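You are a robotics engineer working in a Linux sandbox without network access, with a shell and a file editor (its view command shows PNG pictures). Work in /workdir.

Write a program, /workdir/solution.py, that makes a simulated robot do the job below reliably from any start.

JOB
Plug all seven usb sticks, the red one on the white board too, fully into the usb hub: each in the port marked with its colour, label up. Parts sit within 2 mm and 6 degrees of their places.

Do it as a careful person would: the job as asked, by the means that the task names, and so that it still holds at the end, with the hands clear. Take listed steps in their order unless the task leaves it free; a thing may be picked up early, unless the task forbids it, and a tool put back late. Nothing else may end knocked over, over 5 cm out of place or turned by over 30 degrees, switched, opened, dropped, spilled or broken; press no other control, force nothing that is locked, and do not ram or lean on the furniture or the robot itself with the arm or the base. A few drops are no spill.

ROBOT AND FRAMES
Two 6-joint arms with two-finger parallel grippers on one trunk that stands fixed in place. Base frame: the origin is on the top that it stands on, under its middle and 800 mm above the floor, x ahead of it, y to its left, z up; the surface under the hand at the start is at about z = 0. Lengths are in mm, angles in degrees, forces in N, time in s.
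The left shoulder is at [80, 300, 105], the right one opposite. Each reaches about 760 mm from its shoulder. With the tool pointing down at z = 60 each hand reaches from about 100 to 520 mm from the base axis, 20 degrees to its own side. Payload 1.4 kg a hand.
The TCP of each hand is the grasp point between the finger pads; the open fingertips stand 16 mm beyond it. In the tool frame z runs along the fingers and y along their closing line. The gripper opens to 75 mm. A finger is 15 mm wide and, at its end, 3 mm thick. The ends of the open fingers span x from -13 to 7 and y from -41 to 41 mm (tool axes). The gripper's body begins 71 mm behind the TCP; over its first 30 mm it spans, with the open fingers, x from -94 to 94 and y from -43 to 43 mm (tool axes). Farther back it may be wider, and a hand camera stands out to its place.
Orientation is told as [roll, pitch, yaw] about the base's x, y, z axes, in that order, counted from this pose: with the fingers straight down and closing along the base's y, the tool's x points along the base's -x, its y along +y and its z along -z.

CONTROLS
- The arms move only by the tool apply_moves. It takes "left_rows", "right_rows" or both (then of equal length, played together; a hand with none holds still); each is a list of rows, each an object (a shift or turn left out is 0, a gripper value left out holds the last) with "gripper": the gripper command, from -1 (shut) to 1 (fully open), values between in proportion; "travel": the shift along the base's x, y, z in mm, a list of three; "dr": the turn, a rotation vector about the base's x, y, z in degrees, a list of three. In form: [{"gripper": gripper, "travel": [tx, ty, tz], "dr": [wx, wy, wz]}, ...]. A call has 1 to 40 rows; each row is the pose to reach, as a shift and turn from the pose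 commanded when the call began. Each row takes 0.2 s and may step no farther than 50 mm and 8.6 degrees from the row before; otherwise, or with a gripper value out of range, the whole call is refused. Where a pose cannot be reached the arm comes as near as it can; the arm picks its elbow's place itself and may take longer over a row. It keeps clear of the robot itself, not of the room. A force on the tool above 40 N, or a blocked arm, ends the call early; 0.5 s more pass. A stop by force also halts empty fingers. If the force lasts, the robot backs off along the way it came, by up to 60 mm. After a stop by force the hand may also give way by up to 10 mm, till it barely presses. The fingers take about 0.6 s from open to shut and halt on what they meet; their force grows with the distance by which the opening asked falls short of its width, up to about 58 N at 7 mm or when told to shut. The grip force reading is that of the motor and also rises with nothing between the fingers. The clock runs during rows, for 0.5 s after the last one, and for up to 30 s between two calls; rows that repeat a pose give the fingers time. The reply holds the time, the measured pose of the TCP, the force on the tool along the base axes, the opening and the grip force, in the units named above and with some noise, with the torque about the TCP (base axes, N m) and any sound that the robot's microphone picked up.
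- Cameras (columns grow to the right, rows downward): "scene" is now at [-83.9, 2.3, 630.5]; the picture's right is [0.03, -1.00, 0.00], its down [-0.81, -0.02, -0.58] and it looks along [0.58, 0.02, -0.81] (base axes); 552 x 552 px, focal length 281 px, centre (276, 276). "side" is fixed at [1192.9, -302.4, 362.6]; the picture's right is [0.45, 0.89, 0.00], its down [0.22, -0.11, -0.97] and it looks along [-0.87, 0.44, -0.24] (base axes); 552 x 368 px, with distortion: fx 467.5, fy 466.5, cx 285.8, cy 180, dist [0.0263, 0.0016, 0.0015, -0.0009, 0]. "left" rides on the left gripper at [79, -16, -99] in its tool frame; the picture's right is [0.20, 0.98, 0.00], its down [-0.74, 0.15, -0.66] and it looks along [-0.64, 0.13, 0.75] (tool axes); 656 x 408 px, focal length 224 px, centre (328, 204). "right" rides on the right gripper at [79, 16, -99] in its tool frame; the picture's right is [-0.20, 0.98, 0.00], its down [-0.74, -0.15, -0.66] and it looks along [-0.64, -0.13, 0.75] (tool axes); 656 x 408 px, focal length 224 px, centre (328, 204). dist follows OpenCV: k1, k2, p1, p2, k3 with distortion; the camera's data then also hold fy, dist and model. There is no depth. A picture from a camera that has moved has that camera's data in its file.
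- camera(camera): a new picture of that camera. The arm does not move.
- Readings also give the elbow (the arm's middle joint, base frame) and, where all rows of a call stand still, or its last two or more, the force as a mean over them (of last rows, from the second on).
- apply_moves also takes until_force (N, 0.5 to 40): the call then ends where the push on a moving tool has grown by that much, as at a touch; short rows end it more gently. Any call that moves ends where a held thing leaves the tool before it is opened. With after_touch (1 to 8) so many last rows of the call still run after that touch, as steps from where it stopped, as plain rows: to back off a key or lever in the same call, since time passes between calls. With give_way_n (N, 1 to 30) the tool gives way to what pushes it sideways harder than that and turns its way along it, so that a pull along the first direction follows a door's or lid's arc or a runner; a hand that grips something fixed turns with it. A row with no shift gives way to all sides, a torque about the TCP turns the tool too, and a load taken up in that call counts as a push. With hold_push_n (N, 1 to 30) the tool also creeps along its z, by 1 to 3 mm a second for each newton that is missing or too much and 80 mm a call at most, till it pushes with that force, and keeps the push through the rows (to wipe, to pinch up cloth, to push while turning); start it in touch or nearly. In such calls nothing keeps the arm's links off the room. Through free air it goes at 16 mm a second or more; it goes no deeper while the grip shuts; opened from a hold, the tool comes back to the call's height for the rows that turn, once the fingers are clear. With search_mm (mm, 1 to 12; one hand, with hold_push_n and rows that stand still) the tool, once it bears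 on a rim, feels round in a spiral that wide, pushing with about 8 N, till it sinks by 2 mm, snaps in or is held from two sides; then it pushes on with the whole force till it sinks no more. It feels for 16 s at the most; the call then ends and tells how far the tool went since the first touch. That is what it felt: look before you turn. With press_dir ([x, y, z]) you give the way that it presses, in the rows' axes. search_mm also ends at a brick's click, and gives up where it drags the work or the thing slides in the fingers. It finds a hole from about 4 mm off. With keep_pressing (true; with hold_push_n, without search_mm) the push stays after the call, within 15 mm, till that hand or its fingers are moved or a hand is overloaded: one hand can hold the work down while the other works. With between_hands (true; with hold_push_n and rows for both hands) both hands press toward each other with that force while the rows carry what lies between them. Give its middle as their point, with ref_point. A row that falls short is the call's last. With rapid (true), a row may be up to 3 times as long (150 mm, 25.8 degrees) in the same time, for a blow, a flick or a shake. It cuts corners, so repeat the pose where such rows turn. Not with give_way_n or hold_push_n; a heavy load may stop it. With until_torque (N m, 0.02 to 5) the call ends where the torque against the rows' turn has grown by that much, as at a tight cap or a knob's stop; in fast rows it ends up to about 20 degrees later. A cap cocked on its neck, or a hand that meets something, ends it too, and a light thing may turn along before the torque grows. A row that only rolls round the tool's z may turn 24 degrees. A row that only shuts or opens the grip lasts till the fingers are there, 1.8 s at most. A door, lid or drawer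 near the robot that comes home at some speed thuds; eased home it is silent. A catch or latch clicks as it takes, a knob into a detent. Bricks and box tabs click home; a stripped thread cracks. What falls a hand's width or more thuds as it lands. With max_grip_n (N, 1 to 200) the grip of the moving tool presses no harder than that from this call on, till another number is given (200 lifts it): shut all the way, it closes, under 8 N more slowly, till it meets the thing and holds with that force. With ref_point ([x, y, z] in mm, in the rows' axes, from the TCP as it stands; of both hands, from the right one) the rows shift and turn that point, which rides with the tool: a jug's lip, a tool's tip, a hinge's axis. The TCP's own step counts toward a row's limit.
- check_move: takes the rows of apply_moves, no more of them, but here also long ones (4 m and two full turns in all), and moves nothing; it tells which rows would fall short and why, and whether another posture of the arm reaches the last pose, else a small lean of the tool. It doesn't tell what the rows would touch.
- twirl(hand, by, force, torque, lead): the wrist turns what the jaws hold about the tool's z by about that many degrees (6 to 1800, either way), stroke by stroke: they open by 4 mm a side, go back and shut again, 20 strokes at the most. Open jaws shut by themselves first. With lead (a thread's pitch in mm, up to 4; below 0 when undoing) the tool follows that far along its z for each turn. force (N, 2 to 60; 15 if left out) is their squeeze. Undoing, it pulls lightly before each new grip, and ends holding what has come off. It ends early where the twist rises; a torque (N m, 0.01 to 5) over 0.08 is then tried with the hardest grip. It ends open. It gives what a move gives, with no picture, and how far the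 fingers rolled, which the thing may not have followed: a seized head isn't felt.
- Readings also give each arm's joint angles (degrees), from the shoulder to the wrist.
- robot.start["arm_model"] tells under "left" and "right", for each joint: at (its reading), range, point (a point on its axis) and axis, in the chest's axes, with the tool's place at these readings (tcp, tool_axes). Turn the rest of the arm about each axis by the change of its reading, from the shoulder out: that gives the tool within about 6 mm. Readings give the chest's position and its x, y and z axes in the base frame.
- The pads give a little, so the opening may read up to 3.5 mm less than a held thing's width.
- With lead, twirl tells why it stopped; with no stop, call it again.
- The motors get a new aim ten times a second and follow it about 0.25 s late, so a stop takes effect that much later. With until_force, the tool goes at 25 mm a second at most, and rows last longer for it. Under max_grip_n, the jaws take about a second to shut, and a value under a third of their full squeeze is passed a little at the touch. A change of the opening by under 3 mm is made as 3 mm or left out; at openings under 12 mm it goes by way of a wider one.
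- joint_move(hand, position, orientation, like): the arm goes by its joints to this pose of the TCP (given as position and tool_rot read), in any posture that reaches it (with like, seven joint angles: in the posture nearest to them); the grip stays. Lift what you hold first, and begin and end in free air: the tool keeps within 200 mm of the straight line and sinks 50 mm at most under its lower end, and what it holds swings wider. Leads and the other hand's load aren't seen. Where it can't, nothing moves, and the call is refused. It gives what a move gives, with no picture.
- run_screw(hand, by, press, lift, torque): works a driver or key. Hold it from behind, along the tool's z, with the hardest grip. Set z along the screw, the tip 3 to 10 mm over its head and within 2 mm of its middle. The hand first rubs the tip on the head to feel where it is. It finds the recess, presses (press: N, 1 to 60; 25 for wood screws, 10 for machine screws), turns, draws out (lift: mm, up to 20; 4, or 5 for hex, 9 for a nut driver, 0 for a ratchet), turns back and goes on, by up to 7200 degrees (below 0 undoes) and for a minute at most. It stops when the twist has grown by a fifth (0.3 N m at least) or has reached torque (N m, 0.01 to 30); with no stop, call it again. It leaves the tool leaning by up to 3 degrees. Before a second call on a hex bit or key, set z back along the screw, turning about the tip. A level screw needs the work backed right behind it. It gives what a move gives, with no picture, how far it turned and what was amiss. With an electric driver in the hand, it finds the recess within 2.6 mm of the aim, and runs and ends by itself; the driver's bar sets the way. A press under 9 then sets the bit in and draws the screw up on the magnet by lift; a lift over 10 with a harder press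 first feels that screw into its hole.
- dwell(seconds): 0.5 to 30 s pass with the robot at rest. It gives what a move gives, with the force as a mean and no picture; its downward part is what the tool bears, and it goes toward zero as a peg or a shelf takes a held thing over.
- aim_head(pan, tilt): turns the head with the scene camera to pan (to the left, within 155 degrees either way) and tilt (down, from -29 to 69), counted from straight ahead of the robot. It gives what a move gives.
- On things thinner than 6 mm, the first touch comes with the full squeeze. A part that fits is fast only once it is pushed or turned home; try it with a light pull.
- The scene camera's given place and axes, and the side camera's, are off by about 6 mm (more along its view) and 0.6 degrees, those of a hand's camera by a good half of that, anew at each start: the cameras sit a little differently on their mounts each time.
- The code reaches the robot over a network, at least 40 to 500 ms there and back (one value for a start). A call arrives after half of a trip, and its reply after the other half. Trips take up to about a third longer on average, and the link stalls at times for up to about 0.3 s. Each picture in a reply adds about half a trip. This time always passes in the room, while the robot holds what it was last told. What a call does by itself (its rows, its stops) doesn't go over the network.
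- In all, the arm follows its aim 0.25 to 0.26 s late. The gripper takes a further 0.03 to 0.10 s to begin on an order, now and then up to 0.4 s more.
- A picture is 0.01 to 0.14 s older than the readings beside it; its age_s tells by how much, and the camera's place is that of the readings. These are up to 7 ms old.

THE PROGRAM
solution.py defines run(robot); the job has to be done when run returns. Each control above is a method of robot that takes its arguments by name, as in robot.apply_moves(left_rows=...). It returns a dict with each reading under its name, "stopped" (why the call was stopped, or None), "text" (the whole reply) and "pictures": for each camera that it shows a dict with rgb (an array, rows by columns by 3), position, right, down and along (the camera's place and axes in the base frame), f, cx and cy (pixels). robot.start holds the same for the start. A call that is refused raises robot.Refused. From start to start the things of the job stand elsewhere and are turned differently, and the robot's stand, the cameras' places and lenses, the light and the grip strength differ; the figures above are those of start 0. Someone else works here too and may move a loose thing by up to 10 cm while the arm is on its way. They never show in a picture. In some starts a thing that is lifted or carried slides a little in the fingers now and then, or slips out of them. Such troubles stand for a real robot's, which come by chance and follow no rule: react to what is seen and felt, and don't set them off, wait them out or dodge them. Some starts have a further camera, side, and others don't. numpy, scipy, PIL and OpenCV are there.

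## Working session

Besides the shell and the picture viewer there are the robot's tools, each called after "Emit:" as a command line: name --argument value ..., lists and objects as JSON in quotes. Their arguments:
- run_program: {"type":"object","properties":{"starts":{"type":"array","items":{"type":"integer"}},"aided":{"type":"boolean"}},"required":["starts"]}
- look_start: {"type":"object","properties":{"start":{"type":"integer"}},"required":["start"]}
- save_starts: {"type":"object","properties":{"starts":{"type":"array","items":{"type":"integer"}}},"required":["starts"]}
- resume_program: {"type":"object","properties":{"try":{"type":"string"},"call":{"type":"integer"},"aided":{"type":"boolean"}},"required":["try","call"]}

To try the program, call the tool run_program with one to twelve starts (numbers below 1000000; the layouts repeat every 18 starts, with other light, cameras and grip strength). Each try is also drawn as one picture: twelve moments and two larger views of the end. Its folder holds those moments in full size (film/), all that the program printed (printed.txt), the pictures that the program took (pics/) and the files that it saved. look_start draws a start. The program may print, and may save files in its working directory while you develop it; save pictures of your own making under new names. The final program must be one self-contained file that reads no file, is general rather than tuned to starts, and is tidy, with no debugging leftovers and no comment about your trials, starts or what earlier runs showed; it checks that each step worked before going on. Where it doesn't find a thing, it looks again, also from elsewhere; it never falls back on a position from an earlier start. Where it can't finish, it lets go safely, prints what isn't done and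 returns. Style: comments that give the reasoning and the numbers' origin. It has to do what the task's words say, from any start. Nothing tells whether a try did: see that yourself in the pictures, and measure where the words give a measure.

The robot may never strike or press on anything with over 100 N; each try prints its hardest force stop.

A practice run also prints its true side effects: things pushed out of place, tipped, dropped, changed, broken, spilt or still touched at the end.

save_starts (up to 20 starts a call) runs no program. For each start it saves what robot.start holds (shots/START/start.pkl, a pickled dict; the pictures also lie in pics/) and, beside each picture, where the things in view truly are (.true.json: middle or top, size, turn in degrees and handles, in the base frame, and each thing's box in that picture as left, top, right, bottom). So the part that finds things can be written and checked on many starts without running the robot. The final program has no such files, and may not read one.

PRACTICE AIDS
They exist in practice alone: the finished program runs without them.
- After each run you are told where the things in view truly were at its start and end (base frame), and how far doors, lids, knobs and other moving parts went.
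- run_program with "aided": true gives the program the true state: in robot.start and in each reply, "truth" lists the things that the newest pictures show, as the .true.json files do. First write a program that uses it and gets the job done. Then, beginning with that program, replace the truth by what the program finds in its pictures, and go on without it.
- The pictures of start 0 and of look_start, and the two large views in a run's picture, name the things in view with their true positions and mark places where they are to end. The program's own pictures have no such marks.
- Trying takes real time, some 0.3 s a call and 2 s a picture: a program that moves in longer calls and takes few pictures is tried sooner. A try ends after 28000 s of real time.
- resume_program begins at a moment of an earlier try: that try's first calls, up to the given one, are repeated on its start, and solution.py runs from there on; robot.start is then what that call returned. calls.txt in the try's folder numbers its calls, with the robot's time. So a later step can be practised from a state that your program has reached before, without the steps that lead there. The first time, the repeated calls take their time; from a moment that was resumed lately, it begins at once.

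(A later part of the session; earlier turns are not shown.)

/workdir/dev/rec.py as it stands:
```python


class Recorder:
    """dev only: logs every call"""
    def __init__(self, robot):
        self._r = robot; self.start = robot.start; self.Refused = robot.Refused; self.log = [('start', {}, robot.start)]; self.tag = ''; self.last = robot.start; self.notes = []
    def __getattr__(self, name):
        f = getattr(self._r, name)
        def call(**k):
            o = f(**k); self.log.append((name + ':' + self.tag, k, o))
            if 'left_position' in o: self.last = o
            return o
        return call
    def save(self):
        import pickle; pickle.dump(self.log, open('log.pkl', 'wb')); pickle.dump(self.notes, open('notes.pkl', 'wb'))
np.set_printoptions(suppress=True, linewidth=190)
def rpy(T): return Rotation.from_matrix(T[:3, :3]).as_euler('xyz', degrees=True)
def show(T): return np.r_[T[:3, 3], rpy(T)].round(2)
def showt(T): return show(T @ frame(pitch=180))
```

```bash
cd /workdir; ls dev; wc -l dev/*.py; cat dev/mk.sh
```

```text
e1.py
e2.py
e3.py
e4.py
ecal.py
h.py
hub0.py
hub1.py
kin0.py
lib.py
mk.sh
mont.py
ov.py
p0.py
p1.py
p2.py
p3.py
p4.py
rec.py
t_stickgeo.py
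t_stickgeo2.py
   36 dev/e1.py
   20 dev/e2.py
   26 dev/e3.py
   38 dev/e4.py
   57 dev/ecal.py
   35 dev/h.py
   55 dev/hub0.py
   99 dev/hub1.py
   32 dev/kin0.py
    7 dev/lib.py
   11 dev/mont.py
   23 dev/ov.py
   37 dev/p0.py
  145 dev/p1.py
  265 dev/p2.py
  117 dev/p3.py
  183 dev/p4.py
   19 dev/rec.py
   60 dev/t_stickgeo.py
   32 dev/t_stickgeo2.py
 1297 total
#!/bin/sh
# usage: mk.sh experiment.py
cd /workdir; cat dev/p[0-4].py dev/rec.py dev/ecal.py "$1" > solution.py; python3 -c "import solution"
```

```bash
cd /workdir; cat dev/p0.py dev/p1.py dev/p2.py
```

```text
"""Plugs seven usb sticks into the ports of their colour."""
import cv2
import numpy as np
from scipy.optimize import least_squares, linear_sum_assignment
from scipy.spatial.transform import Rotation
from scipy.special import ndtr

COLOURS = ("red", "white", "green", "orange", "black", "yellow", "blue")
# Print colours as sRGB, read off the labels and scaled so that white is 1.
TINT = {"red": (0.88, 0.12, 0.12), "white": (1.0, 1.0, 1.0), "green": (0.13, 0.58, 0.22),
        "orange": (0.98, 0.47, 0.11), "black": (0.15, 0.15, 0.16), "yellow": (0.98, 0.77, 0.12),
        "blue": (0.13, 0.29, 0.77)}

# Hub frame: on the table under the middle port, x into the hub, z up. All sizes come from
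# a bundle adjustment of hand camera pictures.
PORT_PITCH = 46.0
PORT_Z = 23.0
HUB_SIZE = (51.0, 320.0, 46.0)

# Stick frame: middle of the body's front face, x toward the plug, z toward the label.
BODY_LENGTH = 43.7
BODY_HALF_WIDTH = 9.45
BODY_HALF_HEIGHT = 4.0
PLUG_LENGTH = 13.2
PLUG_HALF_WIDTH = 5.7
PLUG_HALF_HEIGHT = 2.25
STICK_MIDDLE = (PLUG_LENGTH - BODY_LENGTH) / 2

# One finger in the tool frame as (x, distance outward from its pad, z), measured in pictures
# that one hand took of the other. It is a thin blade that widens toward -x like a wedge.
TIP = np.array([2.0, 0.0, 14.0])
BLADE = np.array([(7, 0, 14), (7, 2.5, 14), (-3, 0, 14), (-3, 2.5, 14),
                  (8, 0, -13), (8, 5.5, -13), (-27, 0, -13), (-27, 3, -13)], float)
SHANK = np.array([(8, 0, -13), (8, 5.5, -13), (-27, 0, -13), (-27, 3, -13), (10, 23, -55),
                  (10, 23, -78), (10, 0, -78), (-50, 0, -38), (-50, 12, -50), (-75, 0, -78)], float)


# ---------------------------------------------------------------------------- geometry

FINGERS_DOWN = np.diag([-1.0, 1.0, -1.0])


def frame(position=(0, 0, 0), roll=0.0, pitch=0.0, yaw=0.0):
    T = np.eye(4)
    T[:3, :3] = Rotation.from_euler("xyz", (roll, pitch, yaw), degrees=True).as_matrix()
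    T[:3, 3] = position
    return T


def tool_frame(position, roll=0.0, pitch=0.0, yaw=0.0):
    T = frame(position, roll, pitch, yaw)
    T[:3, :3] = T[:3, :3] @ FINGERS_DOWN
    return T


def inv(T):
    out = np.eye(4)
    out[:3, :3] = T[:3, :3].T
    out[:3, 3] = -T[:3, :3].T @ T[:3, 3]
    return out


def carry(T, points):
    return np.asarray(points, float) @ T[:3, :3].T + T[:3, 3]


def nudge(x):
    """The frame for a shift (mm) and a rotation vector (degrees)."""
    T = np.eye(4)
    T[:3, :3] = cv2.Rodrigues(np.radians(np.asarray(x[3:6], float)))[0]
    T[:3, 3] = x[:3]
    return T


def turn_of(R):
    return Rotation.from_matrix(R[:3, :3]).as_rotvec(degrees=True)


def offset(T):
    """The inverse of nudge."""
    return np.r_[T[:3, 3], turn_of(T)]


def gap(goal, now):
    """Shift and turn along the base axes that lead from one pose to another."""
    return np.r_[goal[:3, 3] - now[:3, 3], turn_of(goal[:3, :3] @ now[:3, :3].T)]


def moved(T, step):
    """The inverse of gap."""
    out = nudge(np.r_[0, 0, 0, step[3:]]) @ T
    out[:3, 3] = T[:3, 3] + step[:3]
    return out


def heading(T):
    return float(np.degrees(np.arctan2(T[1, 0], T[0, 0])))


def wrap(angle):
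    return (angle + 180.0) % 360.0 - 180.0


def raised(T, dz):
    return frame((0, 0, dz)) @ T


def fingers(shape, opening):
    """The corners of a finger part for both fingers, in the tool frame."""
    half = shape + (0, opening / 2, 0)
    return half, half * (1, -1, 1)


class Chain:
    """An arm's joints, from the model that the robot gives at the start."""

    def __init__(self, model, chest):
        self.used = [i for i, axis in enumerate(model["axis"]) if np.any(axis)]
        self.at = np.array(model["at"])[self.used]
        self.limits = np.array(model["range"])[self.used]
        axes = np.array(model["axis"])[self.used]
        self.axes = axes / np.linalg.norm(axes, axis=1, keepdims=True)
        self.points = np.array(model["point"])[self.used] + chest
        self.tool = frame(np.array(model["tcp"]) + chest)
        self.tool[:3, :3] = Rotation.from_matrix(np.array(model["tool_axes"]).T).as_matrix()
        self.cross = np.array([np.cross(np.eye(3), axis) for axis in self.axes])
        self.foot = self.points[0, :2]

    def forward(self, q):
        """The tool's pose, and a point and the direction of each joint's axis."""
        T = np.eye(4)
        points, axes = np.empty((6, 3)), np.empty((6, 3))
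        for i, angle in enumerate(np.radians(q - self.at)):
            points[i] = T[:3, :3] @ self.points[i] + T[:3, 3]
            axes[i] = T[:3, :3] @ self.axes[i]
            K = self.cross[i]
            step = np.eye(4)
            step[:3, :3] += np.sin(angle) * K + (1 - np.cos(angle)) * K @ K
            step[:3, 3] = self.points[i] - step[:3, :3] @ self.points[i]
            T = T @ step
        return T @ self.tool, points, axes

    def jacobian(self, q):
        """The tool's pose, and its shift (mm) and turn (degrees) for a degree of each joint."""
        T, points, axes = self.forward(q)
        return T, np.vstack([np.radians(np.cross(axes, T[:3, 3] - points)).T, axes.T])

    def solve(self, T, near=None):
        """Joint angles for a tool pose, or None; the joints' limits are not applied."""
        q = np.array(self.at if near is None else near, float)
        if near is None:
            wrist = carry(T, (-44, 0, -170))[:2] - self.foot
            bearing = np.degrees(np.arctan2(wrist[1], wrist[0]))
            q[0] = bearing * self.axes[0, 2]
            q[5] = wrap(heading(T) + 180 - bearing) * np.sign(self.axes[5, 2])
        weight = np.array([1, 1, 1, 4, 4, 4])
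        for _ in range(25):
            now, J = self.jacobian(q)
            miss = gap(T, now) * weight
            if np.abs(miss).max() < 0.02:
                return q
            J = J * weight[:, None]
            step = np.linalg.solve(J.T @ J + 0.02 * np.eye(6), J.T @ miss)
            q += step * min(1.0, 25 / np.abs(step).max())
        return None

    def slack(self, q):
        """How many degrees the tightest joint is from its limit."""
        return -90.0 if q is None else min((q - self.limits[:, 0]).min(), (self.limits[:, 1] - q).min())

    def weight_torques(self, q):
        """Torques (N m) of the links' weights, with masses (kg) usual for an arm of this size."""
        _, points, axes = self.forward(q)
        lumps = ((1, (points[1] + points[2]) / 2, 1.5), (2, (points[2] + points[3]) / 2, 1.0),
                 (3, points[4], 0.45), (5, points[5], 0.9))
        torques = np.zeros(6)
        for last, centre, mass in lumps:
            arm = (centre - points[:last + 1]) / 1000
            torques[:last + 1] += 9.81 * mass * (axes[:last + 1, 1] * arm[:, 0] - axes[:last + 1, 0] * arm[:, 1])
        return torques


# ---------------------------------------------------------------------------- pictures

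BLUR = 0.6  # px; the width of an edge in a sharp picture


def camera_pose(picture):
    T = frame(picture["position"])
    axes = np.c_[picture["right"], picture["down"], picture["along"]]
    T[:3, :3] = Rotation.from_matrix(axes).as_matrix()
    return T


class View:
    """A picture, the pose of its camera and the pixels that the gripper covers."""

    def __init__(self, picture, pose):
        self.rgb = np.asarray(picture["rgb"], np.float32)
        self.f = picture["f"]
        self.centre = np.array([picture["cx"], picture["cy"]]) - 0.5
        self.pose = pose
        self.hidden = np.zeros(self.rgb.shape[:2], np.uint8)

    def project(self, T, points):
        """Pixels of points in a frame whose pose in the camera's frame is T."""
        q = carry(T, points)
        return q[..., :2] / np.maximum(q[..., 2:], 5.0) * self.f + self.centre

    def pixels(self, points):
        return self.project(inv(self.pose), points)

    def rays(self, box):
        u, v = np.meshgrid(np.arange(box[0], box[2]), np.arange(box[1], box[3]))
        return np.stack([(u - self.centre[0]) / self.f, (v - self.centre[1]) / self.f,
                         np.ones(u.shape)], -1)

    def box_round(self, uv, margin=0):
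        """The box round some pixels, cut to the picture, or None if little of it is left."""
        low = np.maximum(np.floor(uv.min(0)) - margin, 0).astype(int)
        high = np.minimum(np.ceil(uv.max(0)) + margin + 1, self.hidden.shape[::-1]).astype(int)
        return (*low, *high) if (high - low).min() > 4 else None

    def hide(self, T, corners, margin):
        hull = cv2.convexHull(np.round(self.project(T, corners)).astype(np.int32))
        cv2.fillConvexPoly(self.hidden, hull, 1)
        cv2.polylines(self.hidden, [hull], True, 1, 2 * margin)

    def flatten(self, z, x_range, y_range, step):
        """The picture laid onto a level plane (rows along x), and where that is valid."""
        x, y = np.meshgrid(np.arange(*x_range, step), np.arange(*y_range, step), indexing="ij")
        uv = self.pixels(np.stack([x, y, np.full(x.shape, z)], -1)).astype(np.float32)
        image = cv2.remap(self.rgb, uv, None, cv2.INTER_LINEAR, borderMode=cv2.BORDER_REPLICATE)
        return image, cv2.remap(1 - self.hidden, uv, None, cv2.INTER_NEAREST) > 0


def cut(image, box):
    return image[box[1]:box[3], box[0]:box[2]]


def on_plane(T, rays, axis, level):
    """Where rays meet a plane of the frame whose pose in the camera's frame is T."""
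    back = inv(T)
    d = rays @ back[:3, :3].T
    reach = (level - back[axis, 3]) / np.where(np.abs(d[..., axis]) < 1e-4, 1e-4, d[..., axis])
    return back[:3, 3] + d * np.abs(reach)[..., None]


def cover(distance, blur):
    """How much of each pixel a shape covers, given the signed distance from its outline."""
    slope = np.hypot(*np.gradient(distance))
    return ndtr(-distance / (np.maximum(slope, 1e-3) * blur))


def rounded_box(x, y, half_x, half_y, radius):
    qx, qy = np.abs(x) - half_x + radius, np.abs(y) - half_y + radius
    return np.hypot(np.maximum(qx, 0), np.maximum(qy, 0)) + np.minimum(np.maximum(qx, qy), 0) - radius


def match_layers(patches, T, spread, prior, rounds):
    """Moves the pose T until drawn layers explain the picture's patches best.

    A patch is (pixel colours, draw), where draw(T) gives one column per layer. The layers'
    colours are solved anew at each step, so light and colour cast do not matter. spread
    (mm, degrees) says how far T may be from the pose prior. Returns the pose, its information
    matrix, and each patch's layer colours and misfit.
    """
    stiffness = np.diag(1 / np.asarray(spread, float) ** 2)
    weights = [np.ones((len(colours), 1)) for colours, _ in patches]
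    for _ in range(rounds):
        information, pull, results = np.zeros((6, 6)), np.zeros(6), []
        for k, (colours, draw) in enumerate(patches):
            layers = draw(T)
            for _ in range(2):
                weighted = layers * weights[k]
                solver = np.linalg.solve(weighted.T @ layers + 1e-3 * np.eye(layers.shape[1]), weighted.T)
                paint = solver @ colours
                rest = colours - layers @ paint
                size = np.sqrt((rest ** 2).mean(1, keepdims=True))
                noise = 1.5 * np.median(size) + 0.02 * colours.std(0).mean() + 0.3
                weights[k] = 1 / (1 + (size / (3 * noise)) ** 2)
            J = []
            for step in 0.02 * np.eye(6):
                change = (draw(T @ nudge(step)) - layers) @ paint / 0.02
                J.append((change - layers @ (solver @ change)).ravel())
            J = np.array(J)
            # Neighbouring pixels and the three channels err together: count one in 30.
            trusted = J * np.repeat(weights[k][:, 0], 3) / (30 * noise ** 2)
            information += trusted @ J.T
            pull += trusted @ rest.ravel()
            results.append((paint, np.sqrt((rest ** 2).mean() / (colours.var(0).mean() + 1e-6))))
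        step = np.linalg.solve(information + stiffness, pull - stiffness @ offset(inv(prior) @ T))
        T = T @ nudge(step)
        if np.abs(step).max() < 0.02:
            break
    return T, information, results


# ---------------------------------------------------------------------------- the hub

class Mark:
    """A printed rectangle with a white rim on the hub's front (normal 0) or top (normal 2)."""

    def __init__(self, centre, normal, half, rim, tint, text):
        self.centre, self.normal, self.half = np.array(centre, float), normal, np.array(half)
        self.rim, self.tint, self.text = rim, np.array(tint), text

    def local(self, T, rays):
        hit = on_plane(T, rays, self.normal, self.centre[self.normal]) - self.centre
        return hit[..., 1], hit[..., 2 - self.normal]

    def layers(self, T, rays):
        a, b = self.local(T, rays)
        blur_a, blur_b = (np.hypot(*np.gradient(c)) * BLUR for c in (a, b))
        shapes = [(ndtr((ha - a) / blur_a) - ndtr((-ha - a) / blur_a))
                  * (ndtr((hb - b) / blur_b) - ndtr((-hb - b) / blur_b))
                  for ha, hb in (self.half, self.half - self.rim)]
        return np.stack([np.ones(a.shape), *shapes, a / 20], -1)

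    def window(self, view, T):
        """Box, rays and mask of the pixels round the rim; None if they are mostly unseen."""
        corners = np.zeros((4, 3))
        corners[:, [1, 2 - self.normal]] = np.array([(1, 1), (1, -1), (-1, -1), (-1, 1)]) * (self.half + 1.9)
        corners += self.centre
        sight = inv(T)[:3, 3] - self.centre
        facing = sight[self.normal] * (self.normal - 1) / np.linalg.norm(sight)
        uv = view.project(T, corners)
        box = view.box_round(uv)
        if facing < 0.2 or box is None or uv.min() < 0 or (uv >= view.hidden.shape[::-1]).any():
            return None
        rays = view.rays(box)
        a, b = np.abs(self.local(T, rays))
        mask = (a < self.half[0] + 1.9) & (b < self.half[1] + 1.9)
        mask &= (a > self.half[0] - self.rim - 1.6) | (b > self.text)
        seen = mask & (cut(view.hidden, box) == 0)
        return (box, rays, seen) if seen.sum() > max(40, 0.7 * mask.sum()) else None


def port_y(colour, order):
    return (3 - order.index(colour)) * PORT_PITCH


def hub_marks(order):
    marks = []
    for colour in order:
        y = port_y(colour, order)
        marks += [Mark((-0.1, y, PORT_Z), 0, (7.24, 3.6), 1.45, (0, 0, 0), -1),
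                  Mark((0, y, PORT_Z + 14.0), 0, (17.95, 6.16), 1.29, TINT[colour], 3.6),
                  Mark((14.26, y, PORT_Z + 23.15), 2, (18.14, 9.95), 1.7, TINT[colour], 6.0)]
    return marks


def mark_scores(view, T, mark, radius):
    """The correlation of a drawn mark with the picture, for shifts up to radius."""
    window = mark.window(view, T)
    if window is None:
        return None
    box, rays, mask = window
    # The hub's grey is about half as bright as the white rims.
    drawn = mark.layers(T, rays)[..., :3] @ np.array([np.full(3, 0.5), np.full(3, 0.5), mark.tint - 1])
    padded = cv2.copyMakeBorder(view.rgb, *[radius] * 4, cv2.BORDER_REPLICATE)
    area = cut(padded, np.array(box) + (0, 0, 2 * radius, 2 * radius))
    scores = cv2.matchTemplate(area, drawn.astype(np.float32), cv2.TM_CCOEFF_NORMED,
                               mask=mask.astype(np.float32))
    return np.clip(np.nan_to_num(scores, posinf=0, neginf=0), 0, 1)


def fit_hub(view, T, marks, radius):
    """The hub's pose in the camera's frame and its information matrix, or None.

    T is a guess that is good to radius pixels. The marks first vote for a common shift and
    turn of the picture, then each finds its own place, and last all rims are fitted at once.
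    """
    for radius in (radius, 3):
        found = [(mark, scores) for mark in marks for scores in [mark_scores(view, T, mark, radius)]
                 if scores is not None]
        if len(found) < 4:
            return None
        centres = np.array([mark.centre for mark, _ in found])
        uv = view.project(T, centres)
        across = (uv - uv.mean(0))[:, ::-1] * (-1, 1)
        widened = [cv2.dilate(scores, np.ones((5, 5))) ** 3 for _, scores in found]
        best = (-1.0, None)
        for twist in np.linspace(-1, 1, 9) * radius / 400:
            for zoom in np.linspace(-1, 1, 5) * radius / 400:
                shifts = twist * across + zoom * (uv - uv.mean(0))
                votes = sum(cv2.warpAffine(w, np.c_[np.eye(2), -shift], w.shape) for w, shift in zip(widened, shifts))
                if votes.max() > best[0]:
                    best = (votes.max(), shifts + cv2.minMaxLoc(votes)[3])
        good, places = [], []
        for k, ((_, scores), expected) in enumerate(zip(found, best[1])):
            v, u = np.indices(scores.shape)
            _, peak, _, at = cv2.minMaxLoc(scores * (np.hypot(u - expected[0], v - expected[1]) < 4.5))
            if peak > 0.6:
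                good.append(k)
                places.append(uv[k] + at - radius)
        if len(good) < 4:
            return None
        middle = frame(centres[good].mean(0))

        def misses(x):
            moved = T @ middle @ nudge(x) @ inv(middle)
            return np.r_[(view.project(moved, centres[good]) - places).ravel(), x / (10, 10, 10, 2, 2, 2)]

        T = T @ middle @ nudge(least_squares(misses, np.zeros(6), loss="soft_l1").x) @ inv(middle)
    patches = []
    for k in good:
        window = found[k][0].window(view, T)
        if window is not None:
            box, rays, mask = window
            patches.append((cut(view.rgb, box)[mask], lambda P, m=found[k][0], r=rays, s=mask: m.layers(P, r)[s]))
    for _ in range(2):
        if len(patches) < 4:
            return None
        T, information, results = match_layers(patches, T, (10, 10, 10, 2, 2, 2), T, 4)
        patches = [patch for patch, (_, misfit) in zip(patches, results) if misfit < 0.5]
    return (T, information) if len(patches) >= 4 else None



def find_hub(view):
    """The hub's rough pose and the order of its colours from a far picture, or None.

    The picture is laid onto the plane of the hub's top. There the hub is a row of seven
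    labels, each of another colour, in front of a grey strip that serves to cancel the light.
    """
    step, corner = 2.0, np.array([60, -450])
    image, _ = view.flatten(HUB_SIZE[2], (corner[0], 560), (corner[1], 450), step)
    mean = np.log(cv2.blur(image, (13, 7)) + 5)
    contrast = mean - np.roll(cv2.blur(mean, (15, 1)), -10, 0)
    # White letters cover 0.2 to 0.5 of a label, and the hub's grey is 0.66 of white.
    tints = np.array([TINT[c] for c in COLOURS], np.float32)[:, None, None]
    scores = np.max([np.exp(-((contrast - np.log((white + (1 - white) * tints) / 0.66)) ** 2).sum(-1) / 0.2)
                     for white in (0.2, 0.35, 0.5)], 0)
    size = scores.shape[:0:-1]
    best = (0.75, None)
    for yaw in np.arange(-15, 16):
        shifts = np.outer((3 - np.arange(7)) * PORT_PITCH / step, frame(yaw=yaw)[1::-1, 1])
        slots = np.array([[cv2.warpAffine(score, np.c_[np.eye(2), -shift], size) for score in scores]
                          for shift in shifts])
        u, v = cv2.minMaxLoc(slots.max(0).sum(0) + slots.max(1).sum(0))[3]
        chosen = linear_sum_assignment(-slots[:, :, v, u])
        score = slots[:, :, v, u][chosen].mean()
        if score > best[0]:
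            pose = frame((*(corner + step * np.array([v, u])), 0), yaw=yaw) @ frame((-14.26, 0, 0))
            best = (score, (pose, tuple(COLOURS[k] for k in chosen[1])))
    return best[1]
```

```bash
cd /workdir; cat dev/p3.py dev/p4.py
```

```text
# ---------------------------------------------------------------------------- the sticks

def stick_corners(margin=0.0):
    return np.array([(x, y, z) for x in (-BODY_LENGTH - margin, PLUG_LENGTH + margin)
                     for y in (-BODY_HALF_WIDTH - margin, BODY_HALF_WIDTH + margin)
                     for z in (-BODY_HALF_HEIGHT, BODY_HALF_HEIGHT)])


class StickDrawing:
    """How much of each pixel the parts of a stick cover, for its pose T in the camera's frame."""

    def __init__(self, T, rays, colour, blur):
        self.level = on_plane(T, rays, 2, 0)
        self.rise = on_plane(T, rays, 2, 1) - self.level
        self.blur = blur
        top, low = BODY_HALF_HEIGHT, PLUG_HALF_HEIGHT
        self.top_edge = self.body_edge(top) + 0.5
        upper = np.minimum(self.body_edge(top - 0.5), self.body_edge(low))
        whole = np.minimum(upper, np.minimum(self.body_edge(-0.6), self.body_edge(0.5 - top)))
        self.plug_top_edge = self.plug_edge(low)
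        plug = np.minimum(self.plug_top_edge, self.plug_edge(-low))
        self.outline = np.minimum(whole, plug)
        # The body's upper half hides the plug, and the plug hides the body's lower half.
        upper, plug = cover(upper, blur), cover(plug, blur)
        self.plug = plug * (1 - upper)
        self.plug_in_sight = 1 - upper
        self.body = upper + (cover(whole, blur) - upper) * (1 - plug)
        self.ground = 1 - self.body - self.plug
        self.x, self.y = self.at(top)
        self.label = cover(rounded_box(self.x + 16.8, self.y, 13.35, 6.8, 1.2), blur)
        self.text_edge = rounded_box(self.x + 16.8, self.y, 9.7, 3.0, 1.0)

    def at(self, z):
        return np.moveaxis((self.level + self.rise * z)[..., :2], -1, 0)

    def body_edge(self, z):
        x, y = self.at(z)
        half = BODY_LENGTH / 2
        return rounded_box(x + half, y, half, BODY_HALF_WIDTH, np.where(x < -half, 7.2, 2.8))

    def plug_edge(self, z):
        x, y = self.at(z)
        return rounded_box(x - PLUG_LENGTH / 2, y, PLUG_LENGTH / 2, PLUG_HALF_WIDTH, 0.3)

    def hole(self):
        return cover(np.hypot(self.x + 39.0, self.y - 3.05) - 1.16, self.blur)

    def rough_layers(self):
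        """Body, label, text, plug and ground, with light that changes across the ground."""
        return np.stack([self.body, self.label, cover(self.text_edge, self.blur), self.plug, self.ground,
                         self.ground * (self.x - STICK_MIDDLE) / 30, self.ground * self.y / 15], -1)

    def fine_layers(self):
        """Top, label, lanyard hole, the plug's parts, and the shaded sides and ground."""
        top = cover(self.top_edge, self.blur)
        sides = self.body - top
        x, y = self.at(PLUG_HALF_HEIGHT)
        windows = cover(rounded_box(x - 7.37, np.abs(y) - 3.0, 0.76, 0.93, 0.3), self.blur)
        u, v = (self.x - STICK_MIDDLE) / 30, self.y / 15
        shadow = np.exp(-np.maximum(self.outline, 0) / 2)
        return np.stack([top, self.label, self.hole(), self.plug, windows * self.plug_in_sight,
                         cover(self.plug_top_edge, self.blur) * self.plug_in_sight, top * u,
                         sides, sides * u, sides * v,
                         *(self.ground * k for k in (1, u, v, u * u, u * v, v * v, shadow))], -1)

    def painted(self, colour):
        """The stick in its usual colours on a table that is 0.85 as bright as a label."""
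        tint = np.array(TINT[colour])
        paint = np.array([tint, 1 - tint, np.full(3, -0.3), np.full(3, 0.65), np.full(3, 0.85)])
        shade = 0.5 * self.hole() + 0.15 * self.ground * np.exp(-np.maximum(self.outline, 0) / 3)
        return (self.rough_layers()[..., :5] @ paint * (1 - shade[..., None])).astype(np.float32)


def match_stick(view, T, colour, radius):
    """The best correlation of a drawn stick within radius pixels of T, and the pose there."""
    box = view.box_round(view.project(T, stick_corners(5)))
    if box is None:
        return 0.0, T
    drawing = StickDrawing(T, view.rays(box), colour, 1.0)
    padded = cv2.copyMakeBorder(view.rgb, *[radius] * 4, cv2.BORDER_REPLICATE)
    mask = ((drawing.outline < 5) & (cut(view.hidden, box) == 0)).astype(np.float32)
    if mask.sum() < 30:
        return 0.0, T
    scores = cv2.matchTemplate(cut(padded, np.array(box) + (0, 0, 2 * radius, 2 * radius)),
                               drawing.painted(colour), cv2.TM_CCOEFF_NORMED, mask=mask)
    _, score, _, at = cv2.minMaxLoc(np.nan_to_num(scores, posinf=0, neginf=0))
    return score, frame((*((np.array(at) - radius) / view.f * T[2, 3]), 0)) @ T


def fit_stick(view, T, colour, spread, stages=(3.0, 2.0, 1.0, 1.0)):
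    """Fits a stick whose pose T is good to a few pixels, first in blurred pictures.

    Returns the pose in the camera's frame, its information matrix, the misfit and the
    layers' colours, or None if too little of the stick is in sight.
    """
    prior = T
    for stage in stages:
        box = view.box_round(view.project(T, stick_corners(6)))
        if box is None:
            return None
        rays, blur = view.rays(box), stage * BLUR
        drawing = StickDrawing(T, rays, colour, blur)
        mask = drawing.outline < 3 + stage
        if stage > 1:
            image = cv2.GaussianBlur(view.rgb, (0, 0), np.sqrt(blur ** 2 - BLUR ** 2))
            layers, limits = StickDrawing.rough_layers, np.minimum(spread, (99, 99, 99, 0.5, 0.5, 99))
        else:
            image, layers, limits = view.rgb, StickDrawing.fine_layers, spread
            mask &= drawing.text_edge > 1.8
        seen = mask & (cut(view.hidden, box) == 0)
        if seen.sum() < max(60, 0.5 * mask.sum()):
            return None
        patch = (cut(image, box)[seen], lambda P: layers(StickDrawing(P, rays, colour, blur))[seen])
        T, information, [(paint, misfit)] = match_layers([patch], T, limits, prior, 4)
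    return T, information, misfit, paint


# ---------------------------------------------------------------------------- the arms

# What is unknown about an arm, as mean and spread: six joint offsets (degrees), the camera's
# shift (mm) and turn on its mount, and how far shoulder, elbow and wrist bend (degrees per N m).
ERROR_MEAN = np.r_[np.zeros(12), 0.05, 0.4, 1.2]
ERROR_SPREAD = np.r_[np.full(6, 2.0), np.full(3, 3.0), np.full(3, 0.35), 0.1, 0.2, 0.4]
# Friction leaves each joint this many degrees short of its aim.
DEADBAND = np.array([0.17, 0.3, 0.3, 0.4, 0.2, 0.2])


class Hand:
    """One arm. All poses are true ones: readings are corrected by the arm's error model."""

    def __init__(self, robot, side):
        self.robot, self.side = robot, side
        self.chain = Chain(robot.start["arm_model"][side], np.array(robot.start["chest position"]))
        self.errors = ERROR_MEAN.copy()
        self.read(robot.start)
        self.command = self.reading
        self.mount = inv(self.reading) @ camera_pose(robot.start["pictures"][side])

    def read(self, reply):
        self.reading = tool_frame(reply[self.side + "_position"], *reply[self.side + "_tool_rot"])
        # The pose reading is steadier than the joints' own.
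        joints = np.array(reply[self.side + "_joint angles"])[self.chain.used]
        self.q = self.chain.solve(self.reading, joints)
        if self.q is None:
            self.q = joints
        self.force = np.array(reply[self.side + "_force"])
        self.opening = reply[self.side + "_grip_width"]

    def bend(self, torques, errors):
        return errors[:6] + torques * np.r_[0, errors[12:15], errors[14], 0]

    def true_pose(self, q, errors=None, torques=None):
        errors = self.errors if errors is None else errors
        torques = self.chain.weight_torques(q) if torques is None else torques
        return self.chain.forward(q + self.bend(torques, errors))[0]

    @property
    def pose(self):
        return self.true_pose(self.q)

    def camera_in_tool(self, errors=None):
        return self.mount @ nudge((self.errors if errors is None else errors)[6:12])

    def joints_for(self, T):
        """The joint readings at which the tool truly is at T, or None."""
        true = self.chain.solve(T)
        if true is None:
            return None
        q = true
        for _ in range(2):
            q = true - self.bend(self.chain.weight_torques(q), self.errors)
        return q

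    def look(self):
        view = View(self.robot.camera(camera=self.side)["pictures"][self.side], self.pose @ self.camera_in_tool())
        for part in (*fingers(BLADE, self.opening), *fingers(SHANK, self.opening)):
            view.hide(inv(self.camera_in_tool()), part, 2)
        # The gripper's body fills the picture behind the fingers' roots.
        view.hide(inv(self.camera_in_tool()), [(x, y, -62) for x in (10, -94) for y in (-50, 50)], 3)
        return view

    def send(self, aims, gripper=None, **options):
        """Plays commanded poses as rows; returns why the call was stopped, or None."""
        rows = []
        for aim in aims:
            step = gap(aim, self.command)
            rows.append({"travel": step[:3].tolist(), "dr": step[3:].tolist()})
            if gripper is not None:
                rows[-1]["gripper"] = gripper
        reply = self.robot.apply_moves(**{self.side + "_rows": rows}, **options)
        self.read(reply)
        self.command = self.reading if reply["stopped"] else aims[-1]
        return reply["stopped"]

    def play(self, path, step=40.0, turn=7.5, **options):
        """Follows commanded poses in rows of at most step mm and turn degrees."""
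        aims, last = [], self.command
        for T in path:
            d = gap(T, last)
            n = max(1, int(np.ceil(max(np.linalg.norm(d[:3]) / step, np.linalg.norm(d[3:]) / turn))))
            aims += [moved(last, d * k / n) for k in range(1, n + 1)]
            last = T
        # A call's turn stays under half a circle, so that its rotation vectors are plain.
        size = min(40, int(170 / turn))
        for first in range(0, len(aims), size):
            stopped = self.send(aims[first:first + size], **options)
            if stopped:
                return stopped
        return None

    def go(self, *poses, **options):
        """Goes through true poses in straight lines."""
        return self.play([self.chain.forward(self.joints_for(T))[0] for T in poses], **options)

    def swing(self, T, **options):
        """Goes to T by the joints, which leads round the arm's foot, and never dips on the way."""
        q = self.joints_for(T)
        end = self.chain.forward(q)[0]
        count = int(max(np.abs(q - self.q).max() / 6, np.linalg.norm(end[:3, 3] - self.reading[:3, 3]) / 35)) + 1
        path = []
        for s in np.arange(1, count + 1) / count:
            P = self.chain.forward(self.q + s * (q - self.q))[0]
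            path.append(raised(P, max(0.0, (1 - s) * self.reading[2, 3] + s * end[2, 3] - P[2, 3])))
        return self.play(path, step=48, turn=8.4, **options)

    def settle(self, T, tolerance=0.4, tries=6):
        """Works the joints through their friction till the tool is at T."""
        goal = self.joints_for(T)
        for _ in range(tries):
            miss = gap(T, self.pose)
            if np.linalg.norm(miss[:3]) < tolerance and np.linalg.norm(miss[3:]) < tolerance:
                return True
            aim = self.chain.solve(self.command, self.q)
            want, lead = goal - self.q, aim - self.q
            # A joint only moves once its aim leads it by the deadband.
            short = np.maximum(0.8 * DEADBAND - lead * np.sign(want), 0) * np.sign(want) * (np.abs(want) > 0.04)
            if self.play([self.chain.forward(aim + want + short)[0]]):
                return False
        return False

    def grip(self, opening, **options):
        return self.send([self.command], gripper=float(np.clip(opening / 37.5 - 1, -1, 1)), **options)


class HubSurvey:
    """The hub's pose and both arms' errors, fitted together to all sightings of the hub."""

    def __init__(self, hands, pose, order):
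        self.hands, self.order, self.marks = hands, order, hub_marks(order)
        self.place = np.r_[pose[:2, 3], heading(pose)]
        # The scene camera's own error is about 10 mm and a degree on the table.
        self.mean = np.r_[ERROR_MEAN, ERROR_MEAN, self.place]
        self.spread = np.r_[ERROR_SPREAD, ERROR_SPREAD, 10, 10, 1.5]
        self.sightings = []

    @property
    def pose(self):
        return frame((*self.place[:2], 0), yaw=self.place[2])

    def port(self, colour):
        return frame((0, port_y(colour, self.order), PORT_Z))

    def sight(self, hand, view, radius):
        """Fits the hub in a hand's picture and learns from it; returns its pose in the camera's frame."""
        found = fit_hub(view, inv(view.pose) @ self.pose, self.marks, radius)
        if found is None:
            return None
        T, information = found
        # The error model itself is good to about 0.5 mm and 0.1 degrees.
        scatter = np.linalg.inv(information + 1e-3 * np.eye(6)) + np.diag(np.repeat((0.5, 0.1), 3) ** 2)
        self.sightings.append((self.hands.index(hand), hand.q, hand.chain.weight_torques(hand.q), T,
                               np.linalg.cholesky(np.linalg.inv(scatter)).T))
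        self.adjust()
        return T

    def adjust(self):
        size = len(ERROR_MEAN)
        x = np.r_[self.hands[0].errors, self.hands[1].errors, self.place]

        def miss(x, k, q, torques, T, weight):
            hand, errors = self.hands[k], x[k * size:(k + 1) * size]
            camera = hand.true_pose(q, errors, torques) @ hand.camera_in_tool(errors)
            return weight @ offset(inv(camera @ T) @ frame((*x[-3:-1], 0), yaw=x[-1]))

        for _ in range(2):
            normal, pull = np.diag(self.spread ** -2.0), (self.mean - x) / self.spread ** 2
            for sighting in self.sightings:
                rest = miss(x, *sighting)
                J = np.zeros((6, len(x)))
                for i in (*range(sighting[0] * size, (sighting[0] + 1) * size), -3, -2, -1):
                    J[:, i] = (miss(x + 0.01 * np.eye(len(x))[i], *sighting) - rest) / 0.01
                trust = 1.0 if sighting is self.sightings[-1] else 1 / (1 + rest @ rest / 40)
                normal += trust * J.T @ J
                pull -= trust * J.T @ rest
            x = x + np.linalg.solve(normal, pull)
        self.hands[0].errors, self.hands[1].errors, self.place = x[:size], x[size:-3], x[-3:]
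        self.sd = np.sqrt(np.diag(np.linalg.inv(normal)))  # DEV
        self.rests = [np.linalg.solve(s[4], miss(x, *s)) for s in self.sightings]  # DEV
```

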